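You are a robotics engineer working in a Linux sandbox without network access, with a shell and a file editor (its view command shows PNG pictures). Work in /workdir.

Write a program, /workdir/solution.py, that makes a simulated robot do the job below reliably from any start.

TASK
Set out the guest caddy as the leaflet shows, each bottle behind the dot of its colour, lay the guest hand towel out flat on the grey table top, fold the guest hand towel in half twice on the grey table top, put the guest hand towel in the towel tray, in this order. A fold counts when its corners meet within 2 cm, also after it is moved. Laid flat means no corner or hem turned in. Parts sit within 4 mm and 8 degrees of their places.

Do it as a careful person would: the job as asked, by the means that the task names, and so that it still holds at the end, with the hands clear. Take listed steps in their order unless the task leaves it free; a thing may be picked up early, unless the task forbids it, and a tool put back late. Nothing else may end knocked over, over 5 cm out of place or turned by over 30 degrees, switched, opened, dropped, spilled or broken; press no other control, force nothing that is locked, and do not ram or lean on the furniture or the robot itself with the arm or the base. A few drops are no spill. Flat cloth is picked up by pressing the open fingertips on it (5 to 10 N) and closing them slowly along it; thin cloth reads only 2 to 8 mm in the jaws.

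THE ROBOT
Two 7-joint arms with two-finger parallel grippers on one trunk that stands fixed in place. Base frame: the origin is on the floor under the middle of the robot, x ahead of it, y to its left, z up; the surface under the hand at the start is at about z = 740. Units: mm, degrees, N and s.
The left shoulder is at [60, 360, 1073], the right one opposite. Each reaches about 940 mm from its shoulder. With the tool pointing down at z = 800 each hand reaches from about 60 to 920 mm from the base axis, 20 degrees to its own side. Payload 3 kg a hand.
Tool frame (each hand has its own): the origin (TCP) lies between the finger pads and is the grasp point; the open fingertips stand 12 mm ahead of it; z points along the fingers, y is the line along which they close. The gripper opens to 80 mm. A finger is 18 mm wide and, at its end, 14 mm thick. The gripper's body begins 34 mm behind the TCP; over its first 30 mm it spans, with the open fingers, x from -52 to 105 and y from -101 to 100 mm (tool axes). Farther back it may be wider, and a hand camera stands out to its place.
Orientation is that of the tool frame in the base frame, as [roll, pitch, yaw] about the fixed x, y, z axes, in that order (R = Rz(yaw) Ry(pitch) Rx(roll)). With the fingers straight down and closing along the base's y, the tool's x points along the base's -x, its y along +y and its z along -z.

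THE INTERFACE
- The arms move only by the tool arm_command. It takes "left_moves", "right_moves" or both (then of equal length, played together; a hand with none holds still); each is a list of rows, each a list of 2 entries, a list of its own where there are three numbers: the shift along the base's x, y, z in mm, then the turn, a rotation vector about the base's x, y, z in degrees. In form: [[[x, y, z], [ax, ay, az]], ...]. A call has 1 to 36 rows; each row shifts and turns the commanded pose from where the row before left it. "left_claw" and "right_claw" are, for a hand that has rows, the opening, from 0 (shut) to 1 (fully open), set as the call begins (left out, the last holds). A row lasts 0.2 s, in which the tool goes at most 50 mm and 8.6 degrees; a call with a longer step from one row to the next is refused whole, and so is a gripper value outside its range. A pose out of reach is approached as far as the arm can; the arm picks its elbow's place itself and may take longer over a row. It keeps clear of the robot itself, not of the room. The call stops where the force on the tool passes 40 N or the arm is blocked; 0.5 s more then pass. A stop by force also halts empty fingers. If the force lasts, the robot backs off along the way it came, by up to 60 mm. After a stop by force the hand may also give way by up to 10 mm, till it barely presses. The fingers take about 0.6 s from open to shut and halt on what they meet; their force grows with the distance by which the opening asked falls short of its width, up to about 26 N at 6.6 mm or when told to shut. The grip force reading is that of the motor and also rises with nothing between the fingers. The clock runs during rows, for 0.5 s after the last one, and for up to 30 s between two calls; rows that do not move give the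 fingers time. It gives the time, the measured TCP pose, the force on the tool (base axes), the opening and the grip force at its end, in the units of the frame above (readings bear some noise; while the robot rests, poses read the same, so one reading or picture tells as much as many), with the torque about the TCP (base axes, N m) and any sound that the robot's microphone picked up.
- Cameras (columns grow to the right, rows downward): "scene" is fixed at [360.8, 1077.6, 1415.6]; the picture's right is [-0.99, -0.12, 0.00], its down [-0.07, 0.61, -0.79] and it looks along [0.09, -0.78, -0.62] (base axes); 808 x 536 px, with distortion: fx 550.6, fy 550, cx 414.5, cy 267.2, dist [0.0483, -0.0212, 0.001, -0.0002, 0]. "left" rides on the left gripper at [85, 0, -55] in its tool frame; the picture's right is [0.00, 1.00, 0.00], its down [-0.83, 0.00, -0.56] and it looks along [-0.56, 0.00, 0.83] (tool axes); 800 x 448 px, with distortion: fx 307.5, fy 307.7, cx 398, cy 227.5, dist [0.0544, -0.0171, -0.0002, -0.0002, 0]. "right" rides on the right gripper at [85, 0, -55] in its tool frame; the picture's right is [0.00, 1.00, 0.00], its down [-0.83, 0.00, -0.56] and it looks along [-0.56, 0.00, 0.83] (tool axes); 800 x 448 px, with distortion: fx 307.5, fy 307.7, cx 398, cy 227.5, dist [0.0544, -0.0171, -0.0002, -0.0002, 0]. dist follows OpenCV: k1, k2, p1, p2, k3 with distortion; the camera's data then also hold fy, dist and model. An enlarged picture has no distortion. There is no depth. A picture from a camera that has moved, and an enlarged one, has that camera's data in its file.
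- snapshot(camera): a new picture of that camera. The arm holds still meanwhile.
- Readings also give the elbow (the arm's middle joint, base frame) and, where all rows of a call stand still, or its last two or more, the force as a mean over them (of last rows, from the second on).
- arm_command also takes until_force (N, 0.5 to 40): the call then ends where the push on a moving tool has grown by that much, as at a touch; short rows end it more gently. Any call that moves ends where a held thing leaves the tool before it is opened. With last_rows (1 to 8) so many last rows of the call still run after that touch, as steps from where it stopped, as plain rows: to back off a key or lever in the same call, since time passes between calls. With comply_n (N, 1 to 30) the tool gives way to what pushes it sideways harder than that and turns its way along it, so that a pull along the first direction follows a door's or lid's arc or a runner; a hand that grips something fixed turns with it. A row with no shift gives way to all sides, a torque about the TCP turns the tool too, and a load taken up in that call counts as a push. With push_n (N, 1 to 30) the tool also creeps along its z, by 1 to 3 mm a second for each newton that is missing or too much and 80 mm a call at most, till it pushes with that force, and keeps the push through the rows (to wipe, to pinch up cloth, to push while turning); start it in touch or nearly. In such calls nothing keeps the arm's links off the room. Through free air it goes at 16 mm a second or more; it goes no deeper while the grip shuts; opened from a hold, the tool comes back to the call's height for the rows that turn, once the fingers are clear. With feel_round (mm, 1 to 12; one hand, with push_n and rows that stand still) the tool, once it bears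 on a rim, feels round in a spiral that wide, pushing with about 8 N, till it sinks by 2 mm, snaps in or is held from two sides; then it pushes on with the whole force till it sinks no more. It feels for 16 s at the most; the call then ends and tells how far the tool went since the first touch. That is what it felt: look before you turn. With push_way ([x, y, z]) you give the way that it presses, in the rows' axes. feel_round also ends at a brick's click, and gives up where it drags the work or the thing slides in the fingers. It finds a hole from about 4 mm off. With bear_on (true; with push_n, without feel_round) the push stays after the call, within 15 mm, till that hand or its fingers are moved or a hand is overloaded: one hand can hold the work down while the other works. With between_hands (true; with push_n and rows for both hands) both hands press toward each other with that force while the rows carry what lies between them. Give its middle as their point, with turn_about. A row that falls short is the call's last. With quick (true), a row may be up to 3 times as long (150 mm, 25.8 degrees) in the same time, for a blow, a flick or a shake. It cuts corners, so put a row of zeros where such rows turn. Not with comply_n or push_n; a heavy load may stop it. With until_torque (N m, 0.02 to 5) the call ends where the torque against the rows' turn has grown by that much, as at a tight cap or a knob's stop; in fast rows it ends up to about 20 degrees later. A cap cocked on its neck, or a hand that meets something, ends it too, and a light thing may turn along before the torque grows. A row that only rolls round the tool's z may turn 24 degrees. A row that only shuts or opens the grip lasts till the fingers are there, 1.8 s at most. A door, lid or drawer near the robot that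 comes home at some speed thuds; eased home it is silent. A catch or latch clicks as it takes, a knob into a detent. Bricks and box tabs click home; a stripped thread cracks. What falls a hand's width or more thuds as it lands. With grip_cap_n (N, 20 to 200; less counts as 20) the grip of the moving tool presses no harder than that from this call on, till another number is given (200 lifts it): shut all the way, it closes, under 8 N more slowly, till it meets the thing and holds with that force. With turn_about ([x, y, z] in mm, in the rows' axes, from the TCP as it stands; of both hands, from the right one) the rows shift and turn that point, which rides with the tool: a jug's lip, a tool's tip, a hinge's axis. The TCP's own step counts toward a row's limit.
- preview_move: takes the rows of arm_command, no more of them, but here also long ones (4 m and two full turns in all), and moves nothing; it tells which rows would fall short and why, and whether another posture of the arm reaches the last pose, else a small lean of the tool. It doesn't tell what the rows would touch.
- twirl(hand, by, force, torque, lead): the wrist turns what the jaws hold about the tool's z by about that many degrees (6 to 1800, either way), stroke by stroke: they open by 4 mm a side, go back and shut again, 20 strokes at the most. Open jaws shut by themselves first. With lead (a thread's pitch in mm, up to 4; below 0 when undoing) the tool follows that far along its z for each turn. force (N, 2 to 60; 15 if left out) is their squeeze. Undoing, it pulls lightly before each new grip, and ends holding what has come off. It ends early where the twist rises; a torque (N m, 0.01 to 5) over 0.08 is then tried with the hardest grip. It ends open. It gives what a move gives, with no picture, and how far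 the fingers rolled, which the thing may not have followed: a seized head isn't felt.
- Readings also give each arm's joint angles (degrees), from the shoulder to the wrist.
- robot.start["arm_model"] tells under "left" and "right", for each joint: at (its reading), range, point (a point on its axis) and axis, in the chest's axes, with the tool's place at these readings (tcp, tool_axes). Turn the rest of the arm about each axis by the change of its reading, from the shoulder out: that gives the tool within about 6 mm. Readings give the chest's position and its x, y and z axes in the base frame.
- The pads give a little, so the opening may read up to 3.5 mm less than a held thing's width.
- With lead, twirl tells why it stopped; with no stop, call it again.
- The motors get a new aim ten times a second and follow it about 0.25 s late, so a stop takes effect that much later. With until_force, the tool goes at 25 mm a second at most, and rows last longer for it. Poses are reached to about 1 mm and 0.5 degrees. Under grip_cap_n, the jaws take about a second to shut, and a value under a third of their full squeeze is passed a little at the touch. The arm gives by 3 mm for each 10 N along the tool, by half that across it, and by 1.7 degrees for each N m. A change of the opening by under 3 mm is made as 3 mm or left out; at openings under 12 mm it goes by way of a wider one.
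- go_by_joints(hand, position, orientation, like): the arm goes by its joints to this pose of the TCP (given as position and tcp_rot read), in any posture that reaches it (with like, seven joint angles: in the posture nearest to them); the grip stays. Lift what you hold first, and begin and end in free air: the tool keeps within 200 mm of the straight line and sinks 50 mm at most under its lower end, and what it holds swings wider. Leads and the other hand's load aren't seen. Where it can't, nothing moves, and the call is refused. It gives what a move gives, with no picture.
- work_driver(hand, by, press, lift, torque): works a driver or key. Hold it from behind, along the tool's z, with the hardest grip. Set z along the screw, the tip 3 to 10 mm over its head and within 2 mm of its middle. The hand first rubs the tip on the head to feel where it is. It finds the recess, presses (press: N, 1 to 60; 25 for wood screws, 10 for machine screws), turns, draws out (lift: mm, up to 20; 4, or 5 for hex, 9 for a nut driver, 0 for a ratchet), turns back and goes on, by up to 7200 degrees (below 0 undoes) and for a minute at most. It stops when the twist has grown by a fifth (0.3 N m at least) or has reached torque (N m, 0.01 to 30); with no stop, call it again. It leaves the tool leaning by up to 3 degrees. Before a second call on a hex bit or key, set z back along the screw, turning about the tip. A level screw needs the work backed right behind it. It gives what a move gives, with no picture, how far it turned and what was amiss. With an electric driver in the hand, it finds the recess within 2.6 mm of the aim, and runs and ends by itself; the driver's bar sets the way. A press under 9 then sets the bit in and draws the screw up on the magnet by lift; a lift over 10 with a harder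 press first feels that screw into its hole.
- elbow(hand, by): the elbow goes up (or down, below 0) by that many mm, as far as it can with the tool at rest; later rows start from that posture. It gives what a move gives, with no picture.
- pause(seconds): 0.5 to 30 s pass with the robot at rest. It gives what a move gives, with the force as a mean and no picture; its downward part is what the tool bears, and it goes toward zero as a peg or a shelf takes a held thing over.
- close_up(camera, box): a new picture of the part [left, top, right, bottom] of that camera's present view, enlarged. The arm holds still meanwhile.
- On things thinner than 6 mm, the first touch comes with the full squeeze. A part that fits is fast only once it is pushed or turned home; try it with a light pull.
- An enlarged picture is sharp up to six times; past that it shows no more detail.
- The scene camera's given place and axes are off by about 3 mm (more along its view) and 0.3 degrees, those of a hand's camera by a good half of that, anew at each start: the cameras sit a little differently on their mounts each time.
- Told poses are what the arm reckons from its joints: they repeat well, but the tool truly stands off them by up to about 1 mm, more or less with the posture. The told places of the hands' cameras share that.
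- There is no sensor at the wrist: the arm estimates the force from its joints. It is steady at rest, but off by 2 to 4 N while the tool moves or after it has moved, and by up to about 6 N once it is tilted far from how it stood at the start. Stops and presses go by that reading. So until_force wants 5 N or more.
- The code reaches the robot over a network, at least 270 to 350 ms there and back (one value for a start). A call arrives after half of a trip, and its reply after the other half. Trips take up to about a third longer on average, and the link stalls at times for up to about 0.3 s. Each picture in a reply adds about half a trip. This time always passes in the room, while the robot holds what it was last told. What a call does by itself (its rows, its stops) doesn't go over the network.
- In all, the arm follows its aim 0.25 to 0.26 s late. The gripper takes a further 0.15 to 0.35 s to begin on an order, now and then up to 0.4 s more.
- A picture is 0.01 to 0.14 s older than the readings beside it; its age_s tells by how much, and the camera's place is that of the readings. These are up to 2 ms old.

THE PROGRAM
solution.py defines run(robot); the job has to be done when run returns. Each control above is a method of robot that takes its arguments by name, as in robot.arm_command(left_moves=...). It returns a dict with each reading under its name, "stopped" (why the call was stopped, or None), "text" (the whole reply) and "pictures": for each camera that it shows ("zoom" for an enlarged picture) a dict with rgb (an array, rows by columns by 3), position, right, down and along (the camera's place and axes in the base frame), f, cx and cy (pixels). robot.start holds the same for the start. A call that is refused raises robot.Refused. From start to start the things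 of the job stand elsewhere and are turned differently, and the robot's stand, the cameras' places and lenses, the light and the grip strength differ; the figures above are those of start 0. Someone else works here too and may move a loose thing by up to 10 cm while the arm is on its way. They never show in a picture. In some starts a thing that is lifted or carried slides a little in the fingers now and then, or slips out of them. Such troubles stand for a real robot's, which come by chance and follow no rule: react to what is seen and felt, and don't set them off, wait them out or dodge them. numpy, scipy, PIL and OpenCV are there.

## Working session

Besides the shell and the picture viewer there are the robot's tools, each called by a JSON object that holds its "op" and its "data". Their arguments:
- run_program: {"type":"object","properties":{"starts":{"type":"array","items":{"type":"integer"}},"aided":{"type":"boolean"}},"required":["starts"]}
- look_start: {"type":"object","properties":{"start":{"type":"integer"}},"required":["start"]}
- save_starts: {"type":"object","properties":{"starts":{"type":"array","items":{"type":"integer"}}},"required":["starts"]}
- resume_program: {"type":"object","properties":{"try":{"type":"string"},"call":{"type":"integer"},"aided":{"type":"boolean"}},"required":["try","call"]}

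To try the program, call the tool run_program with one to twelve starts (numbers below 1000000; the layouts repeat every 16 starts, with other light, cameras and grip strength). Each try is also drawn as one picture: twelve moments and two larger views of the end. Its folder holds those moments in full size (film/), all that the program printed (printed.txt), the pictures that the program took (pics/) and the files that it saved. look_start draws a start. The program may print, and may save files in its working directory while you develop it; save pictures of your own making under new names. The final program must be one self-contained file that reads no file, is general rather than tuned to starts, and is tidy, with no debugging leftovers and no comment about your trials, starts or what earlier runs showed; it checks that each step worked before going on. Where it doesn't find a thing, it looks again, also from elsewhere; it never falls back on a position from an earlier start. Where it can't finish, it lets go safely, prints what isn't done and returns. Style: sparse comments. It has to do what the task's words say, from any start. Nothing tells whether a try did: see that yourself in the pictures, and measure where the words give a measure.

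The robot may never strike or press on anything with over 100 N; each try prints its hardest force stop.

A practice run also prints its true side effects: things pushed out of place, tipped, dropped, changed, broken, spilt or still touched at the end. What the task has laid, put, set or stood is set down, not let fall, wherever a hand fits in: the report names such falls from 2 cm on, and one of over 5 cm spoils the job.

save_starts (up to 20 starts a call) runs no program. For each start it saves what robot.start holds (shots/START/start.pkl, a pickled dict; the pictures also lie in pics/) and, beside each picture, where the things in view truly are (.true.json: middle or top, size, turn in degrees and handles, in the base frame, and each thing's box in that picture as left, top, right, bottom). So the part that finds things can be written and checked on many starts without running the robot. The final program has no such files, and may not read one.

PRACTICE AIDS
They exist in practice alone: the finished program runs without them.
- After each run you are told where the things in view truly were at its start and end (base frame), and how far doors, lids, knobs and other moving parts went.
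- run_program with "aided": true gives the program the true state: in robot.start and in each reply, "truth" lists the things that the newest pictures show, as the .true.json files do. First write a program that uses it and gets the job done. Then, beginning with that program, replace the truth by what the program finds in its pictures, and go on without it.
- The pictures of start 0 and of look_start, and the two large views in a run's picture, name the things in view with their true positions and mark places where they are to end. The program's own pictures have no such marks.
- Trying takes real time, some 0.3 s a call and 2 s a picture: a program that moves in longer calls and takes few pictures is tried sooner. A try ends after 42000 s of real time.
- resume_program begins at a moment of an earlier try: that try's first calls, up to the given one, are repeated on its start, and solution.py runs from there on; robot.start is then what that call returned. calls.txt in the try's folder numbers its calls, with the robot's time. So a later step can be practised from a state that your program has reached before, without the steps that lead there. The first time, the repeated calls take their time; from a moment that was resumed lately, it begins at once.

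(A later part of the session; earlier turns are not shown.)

```bash
cd /workdir; sed -n 228,410p src/g_towel.py
```

```text
            rated.append((np.sum((40 - clear).clip(0) ** 2) / 16 + max(0, edge + 34 - near[0]) ** 2 / 8
                          + max(0, 325 - folded) ** 2 / 25 + max(0, far - 790) ** 2 / 400
                          + sum(4 * max(0, 24 - norm(near - old)) for old in self.shunned), near))
        for _, self.near in sorted(rated, key=cost_of)[:40]:
            if self.first_strokes(level_quad(self.near, LENGTH), self.near + (280, 0), blocks)[0].cost < math.inf:
                break
        rated = []
        for shift in lattice((200, 320), (-40, 40), step=40):
            far = self.near + shift
            clear = min(block.beside(area * (0.6, 1) + far - (FOLDED_LENGTH + 20, 0)).min() for block in blocks)
            cost = (self.first_strokes(level_quad(self.near, LENGTH), far, blocks)[0].cost + max(0, 45 - clear) ** 2 / 12
                    + 0.3 * abs(shift[1]) + 0.03 * abs(far[0] - 580))
            half = level_quad(far - (FOLDED_LENGTH, 0), FOLDED_LENGTH)
            rated += [(cost + stroke.cost - 4 * sideways, far, sideways, stroke)
                      for sideways in (1, -1) for stroke in self.second_strokes(half, sideways, blocks)]
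        rated.sort(key=cost_of)
        _, self.far, self.sideways, _ = next((option for option in rated if option[0] < math.inf
                                              and self.approach(option[3].picks, option[3].drops)), rated[0])
        self.shunned.append(self.near)

    def grips(self, hand, corner, sense, pinch, blocks):
        """(cost, pose) for the ways to pinch the hem that leaves a corner anticlockwise (1) or clockwise (-1)."""
        hem, found = heading(corner.inward) - sense * corner.angle / 2, []
        side = pinch.from_side + np.clip(pinch.depth / math.tan(math.radians(min(corner.angle, 90))), 0, 16)
        for skew, pitch in itertools.product((0, -14, 16, -26, 32), range(-36, 37, 6)):
            if pitch == -36 and found and min(map(cost_of, found)) < 15 + abs(skew):
                break
            along = way(hem - sense * skew)
            at = corner.at + (side - 0.5 * skew) * way(hem) - pinch.from_side * along
            pose = pinching(hand, at, along, sense * left_of(along), pinch, pitch)
            cost = strain(hand, pose) + 0.3 * abs(pitch) + abs(skew) if tips_of(pose)[0] > self.bench.edge + 8 else math.inf
            if cost < math.inf and (crowded := crowding(moved(pose, z=2), pinch.gap, blocks)) < 15:
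                found.append((cost + crowded, pose))
        return found

    def hem_grips(self, first, second, pinch):
        """Poses of both hands for pinching the ends of a hem, the best first, then some with more room between them."""
        blocks, found = self.bench.blocks(), []
        for hand in HANDS:
            turning = wrap(heading((first.at - second.at) * SIDE[hand]) - 90)
            if abs(turning) > 135:
                continue
            untwisted = ([grip for grip in self.grips(h, *end, pinch, blocks) if abs(grip[1][3] + 90 * SIDE[h] - turning) < 120]
                         for h, end in ((hand, (first, 1)), (OTHER[hand], (second, -1))))
            options = [(a + b + elbow_room({hand: p, OTHER[hand]: q}) + abs(turning) / 4, {hand: p, OTHER[hand]: q})
                       for (a, p), (b, q) in itertools.product(*untwisted)]
            while options:
                found.append(min(options, key=cost_of))
                options = [option for option in options if wrist_gap(option[1]) > wrist_gap(found[-1][1]) + 35]
        return [poses for cost, poses in sorted(found, key=cost_of)[:5] if cost < 170]

    def crosswise_site(self):
        """Where to lay a long hem so that both hands can then take the short one on the right."""
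        for shift in sorted(lattice((20, 100), (50, 130), step=40), key=norm):
            near = self.near + shift
            ends = [Corner(near + (x, -190), way(inward), 90.0, 0.0, 0) for x, inward in ((0, 45), (WIDTH, 135))]
            if self.hem_grips(*ends, SINGLE):
                return near
        return self.near + (60, 70)

    def plain_grip(self, outline, wanted):
        """A pose for pinching a pleat out of the cloth, well inside the outline and near the wanted spot."""
        blocks, rated = self.bench.blocks(), []
        spots = lattice(*zip(outline.points.min(0), outline.points.max(0)), step=15)
        spots = sorted(spots, key=lambda spot: norm(spot - wanted) - 4 * min(outline.inside(spot), 40))
        tray = Block(self.bench.tray[:3, 3], TABLE + 35, (131, 96), heading(self.bench.tray[:, 0]))
        for rank, spot in enumerate(spots[:60]):
            in_tray = tray.beside(spot) < -40
            for hand, yaw in itertools.product(HANDS, (0, 45, 90, 135)):
                pose = tips_at(spot, TABLE + 6 + 32 * in_tray, easy_yaw(hand, spot, yaw, 180))
                pose = eased({hand: pose}, way(yaw))[hand]
                cost = strain(hand, pose) + 0.3 * norm(pose[4:]) + rank if spot[0] > self.bench.edge + 45 else math.inf
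                if cost < math.inf:
                    rated.append((cost + crowding(pose, 60, blocks), {hand: pose}))
            if rated and min(rated, key=cost_of)[0] < rank + 15:
                break
        return next((poses for cost, poses in sorted(rated, key=cost_of)[:6] if cost < math.inf and self.hover(poses)), None)

    # ---- handling

    def approach(self, poses, *later):
        """Paths to over these poses, if the hands can go on from there through the later ones."""
        for aside in (set(HANDS) - set(poses), HANDS):
            for hand in aside:
                self.bench.park(hand)
            paths = self.arms.routes(eased(raised(poses, 95)), self.bench.headroom())
            if self.arms.can_follow({hand: paths[hand] + [step[hand] for step in (poses, *later)] for hand in poses}):
                return paths
        return None

    def hover(self, poses, *later):
        paths = self.approach(poses, *later)
        return paths and self.arms.follow(paths, gap=80)

    def pinch(self, poses, pinch):
        arms, near = self.arms, raised(poses, 3 + 2.4 * pinch.layers)
        arms.follow(together(eased(raised(poses, 65)), *[raised(poses, 42)] * 3), gap=pinch.gap)
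        arms.follow(together(near), 8, until_force=9)
        if all(arms.pose(hand)[2] < near[hand][2] + 8 for hand in poses):
            arms.follow(together(*[raised(poses, -ARM_GIVE)] * 2), 0.8 + 0.4 * pinch.layers, grip_cap_n=20)
            self.squeeze({hand: inward_of(pose, pinch) for hand, pose in poses.items()}, pinch)
        self.misses = 0 if self.holds(poses) else self.misses + 1
        return not self.misses or self.release(poses, pinch.gap)

    def squeeze(self, inward, pinch):
        """Closes by steps, while the hands follow so that the inner fingers stay where they are."""
        gaps = (pinch.gap, 0.72 * pinch.gap, 0.46 * pinch.gap, 0)
        for wide, narrow, sink in zip(gaps, gaps[1:], (slope_of(pinch), slope_of(pinch) / 2, 0)):
            shift = (wide - max(narrow, 3 * pinch.taken)) / 4
            self.arms.command({hand: [[(shift * vec(way, -sink)).tolist(), [0, 0, 0]]] * 2 + [STILL]
                               for hand, way in inward.items()}, narrow)
        self.arms.command({hand: [[[0, 0, 5], [0, 0, 0]]] + [STILL] * 2 for hand in inward}, 0)

    def pleat(self, poses):
        """Feels down onto the cloth and pinches it."""
        self.arms.hold(poses, gap=60)
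        low = {hand: moved(pose, z=TABLE + 2.5 - carry(frame_of(pose), fingers(60))[:, 2].min()) for hand, pose in poses.items()}
        self.arms.follow(together(low), 5, until_force=6)
        self.arms.hold(poses, 4, push_n=7)
        self.arms.hold(poses, 6, gap=0, push_n=7, grip_cap_n=20)
        return self.holds(poses) or self.release(poses)

    def holds(self, hands):
        return all(1.2 < self.arms.gap(hand) < 27 for hand in hands)

    def held(self, hands):
        return {hand: self.arms.pose(hand) for hand in hands}

    def carry(self, *steps, step=25):
        paths = together(*steps)
        self.arms.follow(paths, step)
        return not self.arms.now["stopped"] and self.arms.lag(paths) < 25 and self.holds(paths)

    def release(self, hands, gap=50, shift=(0, 0)):
        rows = [STILL] * 3 + [[[*map(float, vec(shift) / 3), 0], [0, 0, 0]]] * (3 if any(shift) else 1)
        self.arms.command(dict.fromkeys(hands, rows), max(gap, *(self.arms.gap(hand) + 8 for hand in hands)))
        poses = self.held(hands)
        self.arms.follow(together(raised(poses, 25), eased(raised(poses, 100))), 20)
        return False

    def diagonal(self, hand):
        onward = unit(vec(LENGTH, 200))
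        return trailing([hand], 0, self.near + (15, -100), onward, 440)

    def put_down(self):
        """After a slip, whatever is still held is trailed down toward the robot."""
        hands = [hand for hand in HANDS if self.holds([hand])]
        if hands and self.arms.pose(hands[0])[2] > TABLE + 70:
            hand = hands[0]
            self.bench.park(OTHER[hand])
            self.carry(*[step for step in self.diagonal(hand)[4:] if step[hand][2] < self.arms.pose(hand)[2] + 30])
        self.where = self.near + (180, 0)
        return self.release(hands[:1] or HANDS)

    def draw_taut(self, half):
        """Parts the hands till the hem between them pulls; gives half their distance."""
        self.arms.follow(together(abreast(HANDS, 190, self.near + (150, 0), 280)), 2, until_force=6)
        return max(half, np.subtract(*[tips_of(self.arms.pose(hand)) for hand in HANDS])[1] / 2 - 2)

    def lay(self, poses, doubled):
        """Lifts the pinched towel till it hangs, and trails it down onto the site.
        If the hands hold it doubled, the free end is laid where they can take it next."""
        lifted = eased(raised(poses, 50))
        half = np.clip(norm(np.subtract(*map(tips_of, poses.values()))) / 2 - 8, 110, 122)
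        if not self.carry(lifted, *swing(lifted, abreast(HANDS, half, self.near + (150, 0), 280)), step=35):
            return self.put_down()
        half, spare = self.draw_taut(half), 100 * doubled
        if half > 148:
            origin, length = self.crosswise_site(), WIDTH
            steps = trailing(HANDS, min(half, 170), origin, AHEAD, WIDTH + 25)
        else:
            origin, length = self.near, LENGTH - spare
            steps = trailing(HANDS, half, origin, AHEAD, LENGTH, spare)
            self.hint = [origin + (length - 30, WIDTH / 2 * side) for side in (1, -1)], -2
        steps = [clear_of(self.bench.blocks(), step) for step in steps]
        if not (self.carry(*swing(self.held(HANDS), steps[0]), step=35) and self.carry(*steps[1:])):
            return self.put_down()
        self.where, self.hem_end = origin + (length / 2, 0), 180.0
        return self.release(HANDS, 32, -36 * AHEAD)

    def shake_out(self, outline):
        """Lets the towel hang from one hand, and trails it down."""
        poses = self.packet and outline.is_rectangle(*SHAPES[2], self.hem_end) and self.take_corner(outline)
```

```bash
cd /workdir; cat src/f_outline.py; cat dev/w0.py dev/w8.py; cat dev/mk.sh
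```

```text
# ---------------------------------------------------------------- the towel's outline

WIDTH, LENGTH, LAYER = 297.0, 411.0, 6.0
Corner = namedtuple("Corner", "at inward angle doubt step")


def line_through(points):
    """The middle, direction and scatter of points along a line."""
    middle = points.mean(0)
    _, spread, axis = np.linalg.svd(points - middle, full_matrices=False)
    return middle, axis[0] * np.sign(axis[0] @ (points[-1] - points[0]) + 1e-9), spread[1] / math.sqrt(len(points))


def crossing(a, u, b, v):
    return a + u * ((b - a) @ left_of(v)) / (u @ left_of(v) + 1e-9)


class Outline:
    """The rim of the towel on the table, anticlockwise in steps of 2 mm, where it lies so many layers deep."""

    def __init__(self, view, layers=1):
        self.points, self.seen, self.area, self.corners = np.zeros((0, 2)), np.zeros(0, bool), 0.0, []
        mask = cv2.morphologyEx(np.uint8(view.mask("purple")) & view.open, cv2.MORPH_CLOSE, np.ones((3, 3)))
        bulk = cv2.morphologyEx(mask, cv2.MORPH_OPEN, np.ones((15, 15)))
        _, pieces = cv2.connectedComponents(mask)
        spots = view.onto(np.argwhere(bulk[::4, ::4])[:, ::-1] * 4, TABLE) if bulk[::4, ::4].any() else np.zeros((0, 2))
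        near = pieces[::4, ::4][bulk[::4, ::4] > 0][(np.abs(spots - (560, 50)) < (440, 700)).all(1)]
        if len(near) < 40:
            return
        large = cv2.resize(np.float32(pieces == np.bincount(near).argmax()), None, fx=3, fy=3)
        rims = cv2.findContours(np.uint8(large > 0.5), cv2.RETR_EXTERNAL, cv2.CHAIN_APPROX_NONE)[0]
        pixels = (max(rims, key=len)[:, 0] - 1) / 3
        high, low = view.onto(pixels, TABLE + LAYER * layers), view.onto(pixels, TABLE + 1)
        sense = np.sign(cv2.contourArea(np.float32(high), True))
        inward = sense * left_of(np.roll(high, -12, 0) - np.roll(high, 12, 0))
        points = np.where(((view.eye[:2] - high) * inward).sum(1, keepdims=True) < 0, low, high)[::int(sense)]
        points = np.mean([np.roll(points, k, 0) for k in range(-3, 4)], 0)
        run = np.cumsum(norm(points - np.roll(points, 1, 0), axis=1))
        at = np.arange(0, run[-1], 2.0)
        self.points = np.column_stack([np.interp(at, run, c) for c in points.T])
        seen = cv2.erode(view.open, np.ones((7, 7)))[view.index(pixels)][::int(sense)]
        self.seen = np.interp(at, run, seen) > 0.99
        self.area = cv2.contourArea(np.float32(self.points)) / (WIDTH * LENGTH)
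        self.find_corners()

    def find_corners(self):
        """A corner of the towel is square and sharp, between straight hems; a fold seldom is all that."""
        points = self.points
        before, after = unit(points - np.roll(points, 10, 0)), unit(np.roll(points, -10, 0) - points)
        bend = np.degrees(np.arctan2((left_of(before) * after).sum(1), (before * after).sum(1)))
        for i in np.flatnonzero((bend > 45) & (bend >= np.max([np.roll(bend, k) for k in range(-10, 11)], 0))):
            arms = [points.take(i + np.arange(*span), 0, mode="wrap") for span in ((-17, -2), (3, 18))]
            if self.seen.take(i + np.arange(-9, 10), mode="wrap").all():
                (a, u, first), (b, v, second) = map(line_through, arms)
                angle, tip = 180 - wrap(heading(v) - heading(u), 90), crossing(a, u, b, v)
                blunt = norm(points.take(i + np.arange(-4, 5), 0, mode="wrap") - tip, axis=1).min()
                doubt = abs(angle - 88) / 15 + blunt / 3 + (first + second) / 1.5
                self.corners.append(Corner(tip if blunt < 6 else points[i], unit(v - u), angle, doubt, i))

    def plain_spot(self, step):
        middle, along, _ = line_through(self.points.take(step + np.arange(-12, 13), 0, mode="wrap"))
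        return Corner(middle, left_of(along), 180.0, 3.5, step % len(self.points))

    def hems(self):
        """(doubt, first end, second end) for stretches of the rim that may be a short hem, likeliest first."""
        pairs, found = list(itertools.permutations(self.corners, 2)), []
        for corner in self.corners:
            pairs += [(corner, self.plain_spot(corner.step + 140)), (self.plain_spot(corner.step - 140), corner)]
        for a, b in pairs:
            chord, rim = norm(a.at - b.at), 2 * ((b.step - a.step) % len(self.points))
            if 190 < chord < 420:
                misfit = min(abs(rim - WIDTH), abs(rim - LENGTH) + 30) / 20 + (rim - chord) / 40
                found.append((a.doubt + b.doubt + misfit, a, b))
        return sorted(found, key=lambda hem: hem[0])

    @property
    def middle(self):
        return (self.points.min(0) + self.points.max(0)) / 2

    def inside(self, xy):
        return cv2.pointPolygonTest(np.float32(self.points), tuple(xy), True)

    def square_corner(self, xy, yaw, within):
        """Where the outermost layers near xy end, for a corner that points toward yaw; None if it isn't in view."""
        near = np.flatnonzero(norm(self.points - xy, axis=1) < within)
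        if not len(near):
            return None
        tip = near[np.argmax(self.points[near] @ way(yaw))]
        steps = tip + np.arange(-14, 15)
        rim, normals = self.points.take(steps, 0, mode="wrap"), way(yaw + vec(-45, 45))
        corner = (rim @ normals.T).max(0) @ normals
        good = self.seen.take(steps[7:-7], mode="wrap").all() and norm(corner - self.points[tip]) < 19
        return corner if good else None

    def quad(self, ahead=0.0):
        """Looking that way, the corners at the far right, far left, near left and near right; None if it has no four."""
        yaws = wrap(cv2.minAreaRect(np.float32(self.points))[2], ahead, 90) + vec(-45, 45, 135, 225)
        corners = [self.square_corner(self.middle, yaw, LENGTH) for yaw in yaws]
        return None if any(corner is None for corner in corners) else np.array(corners)

    def end_corners(self, ahead):
        quad = self.quad(ahead)
        return [Corner(quad[i], unit(unit(quad[[i - 1, i + 1]] - quad[i]).sum(0)), 90.0, 0.0, 0) for i in (0, 1)]

    def is_rectangle(self, depth, width, slack, ahead=0.0):
        quad = self.quad(ahead)
        if quad is None:
            return False
        lengths = norm(quad - np.roll(quad, 1, 0), axis=1)
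        filled = self.area * WIDTH * LENGTH / cv2.contourArea(np.float32(quad))
        return np.abs(lengths - [depth, width] * 2).max() < slack and abs(filled - 1) < 0.07


def top_corner(view, near, normals, layers):
    """The corner of the uppermost layer: going outward along either normal, it ends at the first dark line."""
    steps, ends = np.arange(-70.0, 36.0), vec(-25, -25)
    for k in (0, 1, 0, 1):
        beside = ends[1 - k] - np.arange(7, 24, 2)
        spots = near + steps[:, None, None] * normals[k] + beside[:, None] * normals[1 - k]
        pixels = np.float32(view.pixels(at_height(spots, TABLE + LAYER * layers)))
        profile = np.log(cv2.remap(np.float32(view.image[..., 0]), pixels, None, cv2.INTER_LINEAR).clip(0.02))
        dark = np.flatnonzero(np.median(profile[:-4] - profile[4:], 1) > 0.14)
        if not len(dark):
            return None
        ends[k] = steps[dark[0] + 3]
    return near + ends @ normals
import random
rnd=random.SystemRandom()
def tw():
    t=SPY.truth.get('guest hand towel'); return np.array(t['own_corners'],float) if t else np.zeros((4,3))
def twlog(tag):
    t=SPY.truth.get('guest hand towel')
    log(SPY.n,SPY.t,tag,*((np.int32(t['own_corners']).tolist(),t['lies_open'],t['top_z']) if t else ()))
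def jaw(A,h): return [np.int32(carry(np.linalg.inv(A.frame(h)),x).round()).tolist() for x in tw() if norm(x-A.frame(h)[:3,3])<55 and x[2]>765]
def who(c,C):
    d=norm(C[:,:2]-c.at,axis=1); return int(d.argmin()) if d.min()<14 else '-'
def heights(A,h,inw):
    F=A.frame(h); g=A.gap(h); t=carry(F,[(0,g/2+3,12),(0,-g/2-3,12)]); t=t[np.argsort(-t[:,:2]@inw)]; return (t[:,2]-740).round(1).tolist()
def I(x): return np.int32(np.round(x)).tolist()
NOTE={}
def trace_towel():
    trace(Towel,'choose_site',lambda s:f'{s.near} {s.far} {s.sideways} edge {s.bench.edge:.0f}')
    trace(Towel,'pinch',lambda s,p,g:f'L{g.layers}/{g.taken} d{g.depth} gap{[NOTE.pop("gap"+h,None) for h in p]} {[NOTE.pop(h,None) for h in p]} pitch{[I(p[h][4:]@way(p[h][3])) for h in p]} at{[I(p[h][:2]) for h in p]}',False)
    trace(Towel,'pleat',lambda s,p:f'{[s.arms.gap(h) for h in p]} {[I(s.arms.pose(h)) for h in p]}',False)
    for n in ('put_down','drag','shake_out','scatter','transfer','draw_aside'): trace(Towel,n,args=False)
    trace(Towel,'draw_taut')
    fq=Towel.squeeze
    def squeeze(s,inward,pinch):
        for h in inward: NOTE[h]=heights(s.arms,h,inward[h]),I(s.arms.now[h+'_contact_force'][2])
        fq(s,inward,pinch)
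        for h in inward: NOTE['gap'+h]=s.arms.gap(h)
    Towel.squeeze=squeeze
    f=Towel.sight
    def sight(s,c,o,l,w):
        r=f(s,c,o,l,w); C=tw()
        if w==25 or not r: log(SPY.n,' sight',w,r and [I(r[h]-c[h]) for h in r],'jaw',[jaw(s.arms,h) for h in HANDS],[s.arms.gap(h) for h in HANDS])
        return r
    Towel.sight=sight
    g=Towel.spread
    def spread(s,o):
        log('   hems',' '.join(f'{who(a,tw())}{who(b,tw())}:{d:.1f}' for d,a,b in o.hems()[:4])); return g(s,o)
    Towel.spread=spread
    fg=Towel.gauge
    def gauge(s,hand,target,normals,layers):
        r=fg(s,hand,target,normals,layers); C=tw(); C=C[norm(C[:,:2]-target,axis=1)<70]; C=C[np.argsort(C[:,2])]
        log(SPY.n,' gauge',hand[0],layers,r and (I(r[0]),I(r[1])),'truth low..top',[I(normals@(c[:2]-target))+[int(c[2]-740)] for c in C]); return r
    Towel.gauge=gauge
def sides(o,a=0):
    q=o.quad(a); return q is not None and I(norm(q-np.roll(q,1,0),axis=1))
def loose(b):
    b.rest=[Block(t['centre'],t['foot_top_z'][1],vec(t['size'][:2])/2,t['yaw']) for n,t in SPY.truth.items() if n in NAMES.values() and 'brush' not in n or n=='toothbrush rest']
def flat(T,rounds=6):
    for k in range(rounds+1):
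        o=T.look(); twlog(f'look a{o.area:.2f} {sides(o)}')
        if o.is_rectangle(*SHAPES[0]): return o
        if k<rounds: T.spread(o)
def spreadof(C): return I(max(norm(a-b) for a in C for b in C))
def trayerr(b):
    t=SPY.truth.get('towel tray')
    return t and b.tray is not None and (I(b.tray[:2,3]-t['centre'][:2]),I(wrap(heading(b.tray[:,0])-t['yaw']-90,0,180)))
def state(T):
    C=tw()[T.order]; X=way(T.hem_end); N=np.array([X,T.sideways*left_of(X)])
    return [I([*(N@(c-C[0])[:2]),c[2]-740]) for c in C[1:]],spreadof(C[:,:2])
_in=Towel.inspect
def inspect(T,o):
    r=_in(T,o); tray=T.in_tray(o.middle)
    if hasattr(T,'order'): log(SPY.n,SPY.t,'INSP','tray' if tray else 'table',r and I(r[2]@r[1]),*state(T),sides(o,T.hem_end),*(['low',I(r[2]@(r[0]+r[1]-LOW[0])),I(LOW[0]-tw()[T.order[0],:2])] if r and LOW[0] is not None else [])); LOW[0]=None
    return r
Towel.inspect=inspect
_sq=Towel.square_up
LOW=[None]
def square_up(T,o,low=None):
    LOW[0]=low; r=_sq(T,o,low); log(SPY.n,SPY.t,'TRAY' if T.in_tray(o.middle) else 'ERR2',r<20,round(r,1) if r<99 else None,*state(T),'redone',T.redone); return r
Towel.square_up=square_up
_ff=Towel.first_fold
def first_fold(T,o):
    C=tw(); i=np.argsort(C[:,0]); B,A=(sorted(j,key=lambda k:-C[k,1]*T.sideways) for j in(i[:2],i[2:])); T.order=[A[0],B[0],B[1],A[1]]
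    r=_ff(T,o); C=tw()[T.order]; f=vec(1,T.sideways,1)
    log(SPY.n,SPY.t,'ERR1',r,I((C[1]-C[0])*f),I((C[2]-C[3])*f),round(T.apart[0],1)); return r
Towel.first_fold=first_fold
_lk=Towel.look
def look(T,layers=1):
    if SPY.t>LIMIT: raise GiveUp('time')
    o=_lk(T,layers); twlog(f'look a{o.area:.2f} {sides(o,T.hem_end)}'); return o
Towel.look=look
_lay=Towel.lay
def lay(T,p,d): log('   lay short' if d else '   lay sure'); return _lay(T,p,d)
Towel.lay=lay
LIMIT=950
def bt(s):
    t,c=SPY.truth.get('guest toothbrush'),SPY.truth['guest caddy']; F=upright(c['centre'],TABLE,c['yaw']+90)
    return t and f"true{(carry(np.linalg.inv(F),t['centre'])[:2]-(36.6,-98)).round()} z{t['foot_top_z'][0]} tilt{t['tilt']} yaw{I(wrap(t['yaw']-c['yaw']))} caddy{c['centre'][:2]} est{s.bench.caddy[:2,3]}"

_dj=do_job
def do_job(*a):
    try: _dj(*a); log(SPY.n,SPY.t,'DONE',a[1])
    except Exception:
        import traceback; log('CRASH',traceback.format_exc()[-500:]); raise
_run=run
@guarded
def run(robot):
    trace_towel(); trace(Caddy,'set_out',args=False); trace(Caddy,'put_in'); trace(Caddy,'look_over'); trace(Caddy,'plan',args=False); trace(Caddy,'see_brush_in_hole',lambda s,v:bt(s),False); trace(Towel,'crosswise_site')
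    trace(Caddy,'is_home',lambda s,p,v:f'{tr(p.name)} seat{s.seat(p)[:2,3]}')
    _run(robot)
#!/bin/bash
cd /workdir; fs=""; for f in "$@"; do fs="$fs dev/$f.py"; done; cat src/*.py dev/dbg.py dev/c3.py $fs > solution.py; python -m py_compile solution.py && wc -l solution.py
```

```bash
cd /workdir; for d in runs/038_start*; do echo "== $d"; grep -E "P2|ERR|pinch|hanging|landed|over|seen|lost" $d/log.txt | cut -c1-210; done
```

```text
== runs/038_start144
25 59.0 pinch -> True  L1/1 d34 gap[4.3, 9.1] [([6.8, 4.7], 3), ([5.5, 3.4], 3)] pitch[24, 12] at[[528, 341], [326, 326]] 
43 113.6 pinch -> True  L1/1 d34 gap[2.9, 4.8] [([7.3, 5.0], 1), ([4.4, 2.0], 5)] pitch[24, 0] at[[646, 137], [671, 394]] 
73 202.3 ERR1 [1, 0, 14] [7, -3, 7] True
P2 {'pinch': {}, 'low': 30, 'aim': 0, 'dip': 25, 'run': 100, 'pace': 20}
== runs/038_start145
17 44.9 pinch -> True  L1/1 d34 gap[4.5, 4.2] [([3.6, 1.2], 4), ([7.2, 4.8], 6)] pitch[0, 24] at[[689, 174], [502, 80]] 
44 121.2 ERR1 [-23, 24, -7] [9, 20, 5] True
P2 {'pinch': {}, 'low': 24, 'aim': 0, 'dip': 25, 'run': 100, 'pace': 20}
56 144.8 pinch -> True  L2/2 d56 gap[5.9, 6.6] [([8.1, 2.1], 4), ([10.5, 4.8], 7)] pitch[6, 24] at[[613, -61], [444, -57]] 
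    pinched [[-10, -20, -5], [11, 249, 7], [-2, 245, 0]] [626, 210, 749]
    hanging [[-22, 5, -12], [10, 9, 239], [-9, 15, 248]] [650, -69, 755]
    landed [[-34, 73, 0], [-6, -149, 110], [-23, -140, 120]] [658, -20, 743]
   seen None
   seen None
    over [[-34, 70, 0], [-3, -57, 23], [-22, -58, 23]] [655, -28, 743]
78 184.5 ERR2 [[-36, 72, 3], [-5, -38, 21], [-28, -13, 15]] 114
== runs/038_start146
19 48.3 pinch -> True  L1/1 d34 gap[4.6, 4.6] [([3.6, 1.4], 5), ([7.0, 4.7], 5)] pitch[0, 24] at[[571, 97], [378, 26]] 
47 133.6 ERR1 [11, 4, 5] [8, 3, 5] True
P2 {'pinch': {}, 'low': 30, 'aim': 0, 'dip': 25, 'run': 100, 'pace': 20}
61 163.1 pinch -> True  L2/2 d56 gap[9.4, 9.8] [([8.2, 2.0], 6), ([11.0, 4.7], 3)] pitch[6, 24] at[[573, -27], [392, -42]] 
    pinched [[-7, -3, -5], [12, 240, -1], [23, 241, 9]] [562, 239, 748]
    hanging [[-10, 44, -17], [-12, 27, 240], [-1, 27, 250]] [589, -37, 760]
    landed [[-20, 51, 0], [-29, -146, 118], [-18, -145, 128]] [591, -4, 743]
   seen [[-9, -54], [3, -50]]
   seen [[1, 0], [7, 0]]
    over [[-18, 51, 0], [-31, 2, 27], [-20, 3, 37]] [590, -2, 743]
83 203.3 ERR2 [[-18, 51, 3], [-30, 44, 9], [-19, 48, 23]] 54
94 229.1 pinch -> True  L4/4 d66 gap[18.6] [([16.2, 3.5], 8)] pitch[0] at[[544, 2]] 
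104 253.4 ERR3 [[-18, 51, 9], [-18, 50, 14], [-2, 44, 21]] 54
== runs/038_start147
21 54.4 pinch -> True  L1/1 d34 gap[4.6, 4.7] [([7.6, 5.2], 3), ([4.1, 1.7], 3)] pitch[24, 0] at[[560, 164], [358, 217]] 
50 141.7 ERR1 [7, -13, 5] [-10, -15, 7] True
P2 {'pinch': {}, 'low': 24, 'aim': 0, 'dip': 40, 'run': 140, 'pace': 20}
64 172.6 pinch -> True  L2/2 d56 gap[6.8, 9.1] [([7.1, 1.0], 2), ([10.4, 4.3], 3)] pitch[0, 24] at[[602, 46], [438, 52]] 
    pinched [[10, 15, -7], [0, 258, 2], [1, 263, 30]] [611, 330, 750]
    hanging [[5, 41, 1], [20, 14, 263], [20, 15, 292]] [589, 28, 743]
    landed [[-2, 23, 0], [21, -164, 123], [22, -163, 152]] [592, 80, 743]
   seen None
   seen None
    over [[-2, 22, 0], [16, -73, 26], [17, -71, 54]] [591, 80, 743]
86 215.3 ERR2 [[-3, 23, 3], [15, -46, 16], [20, -51, 23]] 77
95 232.8 pinch -> True  L4/4 d66 gap[14.8] [([15.4, 2.0], 5)] pitch[0] at[[567, 123]] 
105 256.4 ERR3 [[7, 31, 9], [-11, -35, 21], [-4, -42, 31]] 74
== runs/038_start150
22 53.2 pinch -> True  L1/1 d34 gap[4.6, 5.0] [([4.5, 2.5], 3), ([7.1, 4.8], 3)] pitch[0, 24] at[[634, 101], [428, 113]] 
52 137.0 ERR1 [7, -3, 6] [9, -2, 5] True
P2 {'pinch': {}, 'low': 30, 'aim': 0, 'dip': 40, 'run': 140, 'pace': 20}
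66 168.4 pinch -> True  L2/2 d56 gap[9.8, 6.1] [([10.8, 5.1], 3), ([8.1, 2.3], 4)] pitch[24, 6] at[[431, -101], [616, -102]] 
    pinched [[-9, 2, -6], [-15, 249, -7], [-8, 247, 4]] [629, 170, 749]
    hanging [[-2, 5, -2], [-25, 37, 234], [-15, 27, 248]] [631, -111, 760]
    landed [[-8, 20, 3], [-24, -142, 110], [-15, -151, 124]] [632, -60, 745]
   seen [[-1, -24], [6, -36]]
   seen [[-3, 0], [-5, -2]]
    over [[-9, 20, 3], [-25, -17, 18], [-14, -26, 31]] [632, -62, 745]
88 210.6 ERR2 [[-8, 20, 7], [-24, 23, 9], [-13, 21, 18]] 33
99 236.6 pinch -> True  L4/4 d66 gap[15.5] [([15.8, 2.9], 7)] pitch[0] at[[600, -28]] 
109 260.9 ERR3 [[5, 14, 16], [-2, 21, 17], [9, 10, 24]] 21
== runs/038_start151
22 60.4 pinch -> True  L1/1 d34 gap[4.6, 4.8] [([6.3, 4.2], 3), ([4.6, 2.4], 5)] pitch[18, 6] at[[622, 259], [419, 239]] 
49 146.8 ERR1 [-25, 1, -3] [-30, 1, 3] True
P2 {'pinch': {}, 'low': 24, 'aim': 0, 'dip': 40, 'run': 140, 'pace': 20}
63 176.8 pinch -> True  L2/2 d56 gap[5.8, 10.8] [([8.1, 2.2], 4), ([11.0, 4.8], 6)] pitch[6, 24] at[[560, -2], [371, 0]] 
    pinched [[30, -1, -2], [17, 240, 3], [-12, 241, 44]] [553, 266, 749]
    hanging [[32, 30, 0], [1, 8, 248], [-31, 21, 279]] [568, -32, 759]
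    landed [[31, 18, 0], [6, -152, 124], [-26, -140, 156]] [569, 39, 743]
   seen [[26, -29], [13, -40]]
   seen [[2, -9], [-1, 3]]
    over [[28, 21, 0], [26, -33, 26], [-4, -31, 65]] [572, 28, 743]
84 217.1 ERR2 [[29, 21, 3], [29, 9, 10], [-1, 8, 19]] 36
93 232.6 pinch -> True  L4/4 d66 gap[20.0] [([15.5, 2.1], 5)] pitch[0] at[[577, 64]] 
103 257.3 ERR3 [[27, 23, 9], [33, 9, 15], [1, 8, 29]] 36
== runs/038_start153
19 48.2 pinch -> True  L1/1 d34 gap[4.6, 4.5] [([3.9, 1.7], 6), ([7.2, 5.3], 3)] pitch[0, 24] at[[595, 82], [385, 37]] 
46 129.5 ERR1 [12, 1, 5] [4, 1, 6] True
P2 {'pinch': {}, 'low': 30, 'aim': 0, 'dip': 25, 'run': 100, 'pace': 45}
57 151.9 pinch -> True  L2/2 d56 gap[10.0, 10.2] [([8.4, 2.0], 5), ([10.3, 4.7], 4)] pitch[6, 24] at[[565, -95], [379, -96]] 
    pinched [[-5, -1, -6], [-3, 246, 1], [10, 248, 6]] [567, 177, 749]
    hanging [[4, 47, -15], [-4, 28, 244], [9, 29, 249]] [567, -104, 758]
    landed [[-17, 46, 0], [-20, -147, 121], [-7, -146, 126]] [581, -72, 743]
   seen [[-5, -52], [6, -44]]
   seen [[0, -2], [3, 5]]
    over [[-18, 45, 0], [-25, -3, 29], [-13, -1, 34]] [582, -73, 743]
78 188.6 ERR2 [[-18, 46, 3], [-28, 40, 10], [-16, 40, 23]] 49
89 216.0 pinch -> True  L4/4 d66 gap[18.1] [([16.6, 3.2], 9)] pitch[0] at[[543, -60]] 
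99 242.4 ERR3 [[-16, 42, 9], [-19, 42, 15], [-3, 29, 21]] 46
== runs/038_start154
22 52.1 pinch -> True  L1/1 d34 gap[4.5, 4.5] [([3.6, 1.2], 3), ([6.9, 4.8], 5)] pitch[0, 24] at[[638, 71], [438, 61]] 
53 146.4 ERR1 [5, -2, 6] [8, 1, 8] True
P2 {'pinch': {}, 'low': 24, 'aim': 0, 'dip': 25, 'run': 100, 'pace': 45}
64 169.2 pinch -> True  L2/2 d56 gap[11.5, 13.1] [([7.9, 1.4], 4), ([10.8, 4.8], 3)] pitch[0, 24] at[[662, -83], [489, -80]] 
    pinched [[-8, -1, -7], [-12, 249, -4], [-7, 250, 8]] [680, 190, 752]
    hanging [[-13, 25, -9], [-23, 3, 247], [-17, -3, 259]] [685, -117, 752]
    landed [[-14, 20, 1], [-12, -146, 117], [-6, -146, 130]] [677, -60, 743]
   seen [[-2, -31], [-9, -16]]
   seen [[-4, -3], [1, 0]]
    over [[-14, 20, 2], [-19, -26, 19], [-14, -26, 33]] [677, -63, 743]
86 208.7 ERR2 [[-14, 21, 4], [-25, 15, 11], [-19, 18, 23]] 29
97 240.4 pinch -> True  L4/4 d66 gap[17.0] [([16.5, 3.6], 8)] pitch[0] at[[643, -24]] 
107 266.7 ERR3 [[-6, 16, 9], [-9, 10, 17], [1, 7, 21]] 17
== runs/038_start155
22 55.3 pinch -> True  L1/1 d34 gap[4.9, 4.7] [([4.6, 2.0], 4), ([6.5, 4.3], 4)] pitch[6, 18] at[[658, 64], [458, 37]] 
49 133.8 ERR1 [10, -1, 6] [8, -1, 6] True
P2 {'pinch': {}, 'low': 30, 'aim': 0, 'dip': 25, 'run': 100, 'pace': 45}
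66 172.6 pinch -> False  L2/2 d56 gap[10.6, 0.0] [([14.6, 8.5], 0), ([21.4, 15.6], 0)] pitch[0, 24] at[[567, -133], [387, -150]] 
82 212.4 pinch -> True  L2/2 d56 gap[10.1, 11.3] [([10.8, 4.9], 2), ([9.0, 2.9], 6)] pitch[24, 6] at[[391, -147], [569, -129]] 
    pinched [[-8, 0, -6], [18, 239, -5], [25, 240, 1]] [555, 139, 749]
    hanging [[-8, 56, -19], [6, 45, 237], [12, 45, 242]] [576, -116, 762]
    landed [[-24, 46, 0], [-29, -137, 117], [-23, -136, 123]] [589, -93, 743]
   seen [[-11, -31], [-12, -48]]
   seen [[-2, 1], [0, -1]]
    over [[-24, 46, 0], [-31, 3, 25], [-25, 4, 31]] [589, -93, 743]
104 253.0 ERR2 [[-25, 46, 3], [-33, 42, 9], [-29, 47, 12]] 55
== runs/038_start156
== runs/038_start158
26 60.0 pinch -> True  L1/1 d34 gap[3.6, 5.0] [([6.5, 4.3], 3), ([4.7, 2.3], 4)] pitch[24, -6] at[[537, 262], [328, 316]] 
lost [4.5, 4.5]
== runs/038_start161
19 48.8 pinch -> True  L1/1 d34 gap[4.6, 4.5] [([4.1, 1.9], 5), ([6.8, 4.7], 3)] pitch[0, 24] at[[689, 174], [503, 80]] 
46 129.7 ERR1 [9, 4, 5] [7, 1, 5] True
P2 {'pinch': {}, 'low': 24, 'aim': 0, 'dip': 25, 'run': 100, 'pace': 20}
58 155.3 pinch -> True  L2/2 d56 gap[9.3, 10.9] [([8.3, 1.9], 4), ([10.3, 4.7], 3)] pitch[6, 24] at[[632, -48], [455, -56]] 
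    pinched [[-7, -2, -5], [9, 246, 1], [17, 247, 11]] [629, 224, 748]
    hanging [[-8, 33, -15], [-18, 8, 243], [-10, 6, 252]] [662, -75, 758]
    landed [[-16, 44, 0], [-27, -149, 119], [-18, -149, 128]] [660, -28, 743]
   seen [[0, -55], [6, -48]]
   seen [[1, -1], [6, 3]]
    over [[-16, 44, 0], [-22, -4, 21], [-13, -3, 31]] [660, -29, 743]
81 202.0 ERR2 [[-15, 45, 3], [-25, 36, 11], [-15, 37, 18]] 47
92 234.0 pinch -> True  L4/4 d66 gap[14.1] [([16.2, 3.3], 7)] pitch[0] at[[620, -12]] 
102 260.6 ERR3 [[-20, 43, 9], [-21, 34, 15], [-8, 32, 19]] 48
```

```bash
cd /workdir; sed -n 1,310p src/a_base.py
```

```text
"""Sets out the guest caddy, then lays out, folds and puts away the guest hand towel.

A pose is [x, y, z, yaw, lean x, lean y]: the tool points down, is turned by yaw (at 0 its camera
is on the robot's side), and its fingers then lean toward (lean x, lean y) by that many degrees.
"""
import copy
import itertools
import math
from collections import namedtuple

import cv2
import numpy as np
from scipy.optimize import minimize
from scipy.spatial import cKDTree
from scipy.spatial.transform import Rotation

TABLE = 740.0
HANDS = ("left", "right")
SIDE = {"left": 1, "right": -1}
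OTHER = {"left": "right", "right": "left"}
SHOULDER = {"left": np.array([60.0, 360, 1073]), "right": np.array([60.0, -360, 1073])}
CAMERA_AT = np.array([85.0, 0, -55])
FINGERTIP = 12.0
DOWNWARD = np.diag([-1.0, 1, -1])
STILL = [[0, 0, 0], [0, 0, 0]]
norm = np.linalg.norm


class GiveUp(Exception):
    """A step can't be finished."""


# ---------------------------------------------------------------- geometry

def vec(*parts):
    return np.hstack(parts).astype(float)


def unit(v):
    return v / np.maximum(norm(v, axis=-1, keepdims=True), 1e-9)


def heading(v):
    return math.degrees(math.atan2(v[1], v[0]))


def way(angle):
    angle = np.radians(angle)
    return np.stack([np.cos(angle), np.sin(angle)], -1)


def left_of(v):
    return np.stack([-v[..., 1], v[..., 0]], -1)


def wrap(angle, middle=0.0, span=360.0):
    return (angle - middle + span / 2) % span - span / 2 + middle


def cost_of(option):
    return option[0]


def turn(x=0.0, y=0.0, z=0.0):
    return cv2.Rodrigues(np.radians(vec(x, y, z)))[0]


def rigid(rotation, origin):
    frame = np.eye(4)
    frame[:3, :3], frame[:3, 3] = rotation, origin
    return frame


def upright(xy, z=TABLE, yaw=0.0):
    return rigid(turn(z=yaw), vec(xy[:2], z))


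def stands(frame):
    return frame[2, 2] > 0.7


def carry(frame, points):
    return np.asarray(points) @ frame[:3, :3].T + frame[:3, 3]


def at_height(xy, z):
    xy = np.asarray(xy, float)
    return np.concatenate([xy, np.full(xy.shape[:-1] + (1,), float(z))], -1)


def axes(pose):
    return turn(pose[5], -pose[4]) @ turn(z=pose[3]) @ DOWNWARD


def frame_of(pose):
    return rigid(axes(pose), pose[:3])


def azimuth(hand, xy):
    return heading(xy[:2] - SHOULDER[hand][:2])


def easy_yaw(hand, xy, yaw, span=360.0):
    """The equivalent yaw nearest to the middle of the last joint's range."""
    return wrap(yaw, azimuth(hand, xy) - 45 * SIDE[hand], span)


def pose_of(hand, frame):
    z = frame[:3, 2]
    lean = unit(z[:2]) * math.degrees(math.atan2(norm(z[:2]), -z[2]))
    yaw = heading((turn(lean[1], -lean[0]).T @ frame[:3, :3] @ DOWNWARD)[:, 0])
    return vec(frame[:3, 3], easy_yaw(hand, frame[:3, 3], yaw), lean)


def moved(pose, xy=(0, 0), z=0.0):
    return pose + vec(xy, z, 0, 0, 0)


def tips_at(xy, z, yaw=0.0, lean=(0, 0)):
    pose = vec(xy, z, yaw, lean)
    pose[:3] -= FINGERTIP * axes(pose)[:, 2]
    return pose


def stretch(hand, pose):
    """Distance from the shoulder to the wrist."""
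    z = axes(pose)[:, 2]
    d = SHOULDER[hand] - (pose[:3] - 207 * z)
    along = d @ z
    return math.hypot(along, math.sqrt(max(d @ d - along ** 2, 0)) - 88)


def strain(hand, pose):
    """0 for an easy pose, more toward the arm's limits, infinite beyond them."""
    length = stretch(hand, pose)
    twist = abs(pose[3] - azimuth(hand, pose) + 45 * SIDE[hand])
    if not 222 < length < 686 or twist > 155:
        return math.inf
    return 0.5 * max(0, 270 - length, length - 640) + 0.3 * max(0, twist - 110) + 2 * max(0, twist - 147)


# ---------------------------------------------------------------- obstacles

class Block:
    """An upright prism on the table: a rectangle, grown by a radius."""

    def __init__(self, middle, top, half=(0, 0), yaw=0.0, radius=0.0):
        self.middle, self.top, self.half, self.radius = vec(middle[:2]), top, vec(half), radius
        self.axes = turn(z=yaw)[:2, :2]

    def beside(self, xy):
        q = np.abs((xy - self.middle) @ self.axes) - self.half
        return norm(np.maximum(q, 0), axis=-1) + np.minimum(q.max(-1), 0) - self.radius

    def distance(self, points, far=40.0):
        points = points[points[:, 2] < self.top + far]
        if not len(points):
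            return far
        side, above = self.beside(points[:, :2]), points[:, 2] - self.top
        outside = np.hypot(np.maximum(side, 0), np.maximum(above, 0))
        return (outside + np.minimum(np.maximum(side, above), 0)).min()


class Heap(Block):
    """Discs round these spots."""

    def __init__(self, spots, top, radius):
        super().__init__((0, 0), top, radius=radius)
        self.spots = cKDTree(spots)

    def beside(self, xy):
        return self.spots.query(xy)[0] - self.radius


def lattice(*spans, step=14.0):
    lines = [np.linspace(a, b, math.ceil(abs(b - a) / step) + 1) for a, b in spans]
    return np.stack(np.meshgrid(*lines, indexing="ij"), -1).reshape(-1, len(spans))


PALM = np.vstack([
    lattice((-20, 20), (-101, 101), (-34, -34)),
    lattice((-24, 24), (-101, 101), (-60, -60), step=24),
    lattice((-32, 32), (-101, 101), (-95, -95), step=32),
    lattice((-52, -28), (-35, 35), (-85, -45), step=24),
    lattice((45, 106), (-21, 21), (-80, -40), step=21),
    *[at_height(r * way(np.arange(0, 360, 30)), z) for r, z in ((50, -105), (55, -150), (62, -200), (62, -250))],
])


def fingers(gap):
    one = np.vstack([lattice((-9, 9), (gap / 2, gap / 2 + thick), (z, z), step=9)
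                     for z, thick in ((12, 14), (-5, 15), (-18, 21), (-30, 26))])
    return np.vstack([one, one * (1, -1, 1)])


def crowding(pose, gap, blocks, gripped=(), room=12.0):
    """0 where the hand has room, more as it nears things, infinite where it would touch."""
    frame = frame_of(pose)
    palm, tips = carry(frame, PALM), carry(frame, fingers(gap))
    if palm[:, 2].min() < TABLE + 4 or tips[:, 2].min() < TABLE + 0.5:
        return math.inf
    whole = np.vstack([palm, tips])
    gaps = np.array([b.distance(whole) for b in blocks] + [b.distance(palm) + 6 for b in gripped] + [room])
    return math.inf if gaps.min() < 0.5 else float(np.sum(np.maximum(room - gaps, 0) ** 2) * 40 / room ** 2)


# ---------------------------------------------------------------- arms

class Arms:
    def __init__(self, robot):
        self.robot, self.now = robot, robot.start

    def frame(self, hand):
        rotation = Rotation.from_euler("xyz", self.now[hand + "_tcp_rot"], degrees=True)
        return rigid(rotation.as_matrix(), self.now[hand + "_position"])

    def pose(self, hand):
        return pose_of(hand, self.frame(hand))

    def gap(self, hand):
        return self.now[hand + "_finger_gap"]

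    def rows(self, paths, step, swing):
        """Rows that take each hand through its list of poses, all hands in time."""
        paths = {hand: [self.pose(hand), *path] for hand, path in paths.items()}
        rows = {hand: [] for hand in paths}
        for legs in zip(*[zip(path, path[1:]) for path in paths.values()]):
            count = max(math.ceil(max(norm((b - a)[:3]) / step, (abs(b[3] - a[3]) + norm((b - a)[4:])) / swing, 1))
                        for a, b in legs)
            for hand, (a, b) in zip(paths, legs):
                poses = np.linspace(a, b, count + 1)
                for p, q in zip(poses, poses[1:]):
                    spin = Rotation.from_matrix(axes(q) @ axes(p).T).as_rotvec(degrees=True)
                    rows[hand].append([(q - p)[:3].tolist(), spin.tolist()])
        return rows

    def command(self, rows, gap=None, **options):
        for hand, moves in rows.items():
            options[hand + "_moves"] = moves
            if gap is not None:
                options[hand + "_claw"] = min(gap, 80) / 80
        self.now = self.robot.arm_command(**options)
        return not self.now["stopped"]

    def hold(self, hands, rows=1, gap=None, **options):
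        return self.command({hand: [STILL] * rows for hand in hands}, gap, **options)

    def follow(self, paths, step=48.0, gap=None, **options):
        """True if the hands went all the way."""
        rows = self.rows(paths, step, 8.4)
        for i in range(0, max(map(len, rows.values())), 36):
            if not self.command({hand: moves[i:i + 36] for hand, moves in rows.items()}, gap, **options):
                return False
        if self.lag(paths) > 2.5 and not options:
            self.hold(paths)
        return self.lag(paths) < 8

    def lag(self, paths):
        return max(norm((self.pose(hand) - path[-1])[:3]) for hand, path in paths.items())

    def move(self, hand, *poses, **options):
        return self.follow({hand: poses}, **options)

    def settle(self, hand, pose):
        for _ in range(3):
            error = self.pose(hand) - pose
            if norm(error[:3]) < 0.4 and norm(error[3:]) < 0.4:
                break
            self.move(hand, pose, pose)

    def route(self, hand, start, goal, height):
        """Up, round the shoulder at no less than that height, and down."""
        first, last = start.copy(), goal.copy()
        first[2], last[2] = max(start[2], height), max(goal[2], height)
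        shoulder = SHOULDER[hand][:2]
        path = []
        for share in np.linspace(0, 1, math.ceil(norm((last - first)[:2]) / 140) + 1)[1:]:
            pose = first + share * (last - first)
            radius = np.interp(share, (0, 1), [norm(p[:2] - shoulder) for p in (first, last)])
            angle = np.interp(share, (0, 1), [azimuth(hand, p) for p in (first, last)])
            pose[:2] = shoulder + radius * way(angle)
            path.append(pose)
        return [first] * bool(first[2] > start[2] + 1) + path + [goal] * bool(last[2] > goal[2] or not path)

    def travel(self, hand, goal, height=890.0, **options):
        if self.move(hand, *self.route(hand, self.pose(hand), goal, height), **options):
            return True
        return not self.now["stopped"] and min(self.pose(hand)[2], goal[2]) >= height and self.by_joints(hand, goal)

    def by_joints(self, hand, goal, **options):
        turns = Rotation.from_matrix(axes(goal)).as_euler("xyz", degrees=True)
        try:
            self.now = self.robot.go_by_joints(hand=hand, position=goal[:3].tolist(), orientation=turns.tolist(), **options)
        except self.robot.Refused:
            return False
        return self.lag({hand: [goal]}) < 8

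    def routes(self, goals, height):
        paths = {hand: self.route(hand, self.pose(hand), goal, height) for hand, goal in goals.items()}
        return {hand: path + path[-1:] * (max(map(len, paths.values())) - len(path)) for hand, path in paths.items()}

    def can_follow(self, paths):
        rows = self.rows(paths, 400, 60)
        try:
            reply = self.robot.preview_move(**{hand + "_moves": moves for hand, moves in rows.items()})
        except self.robot.Refused:
            return False
        return "every row is in reach" in reply["text"]
```

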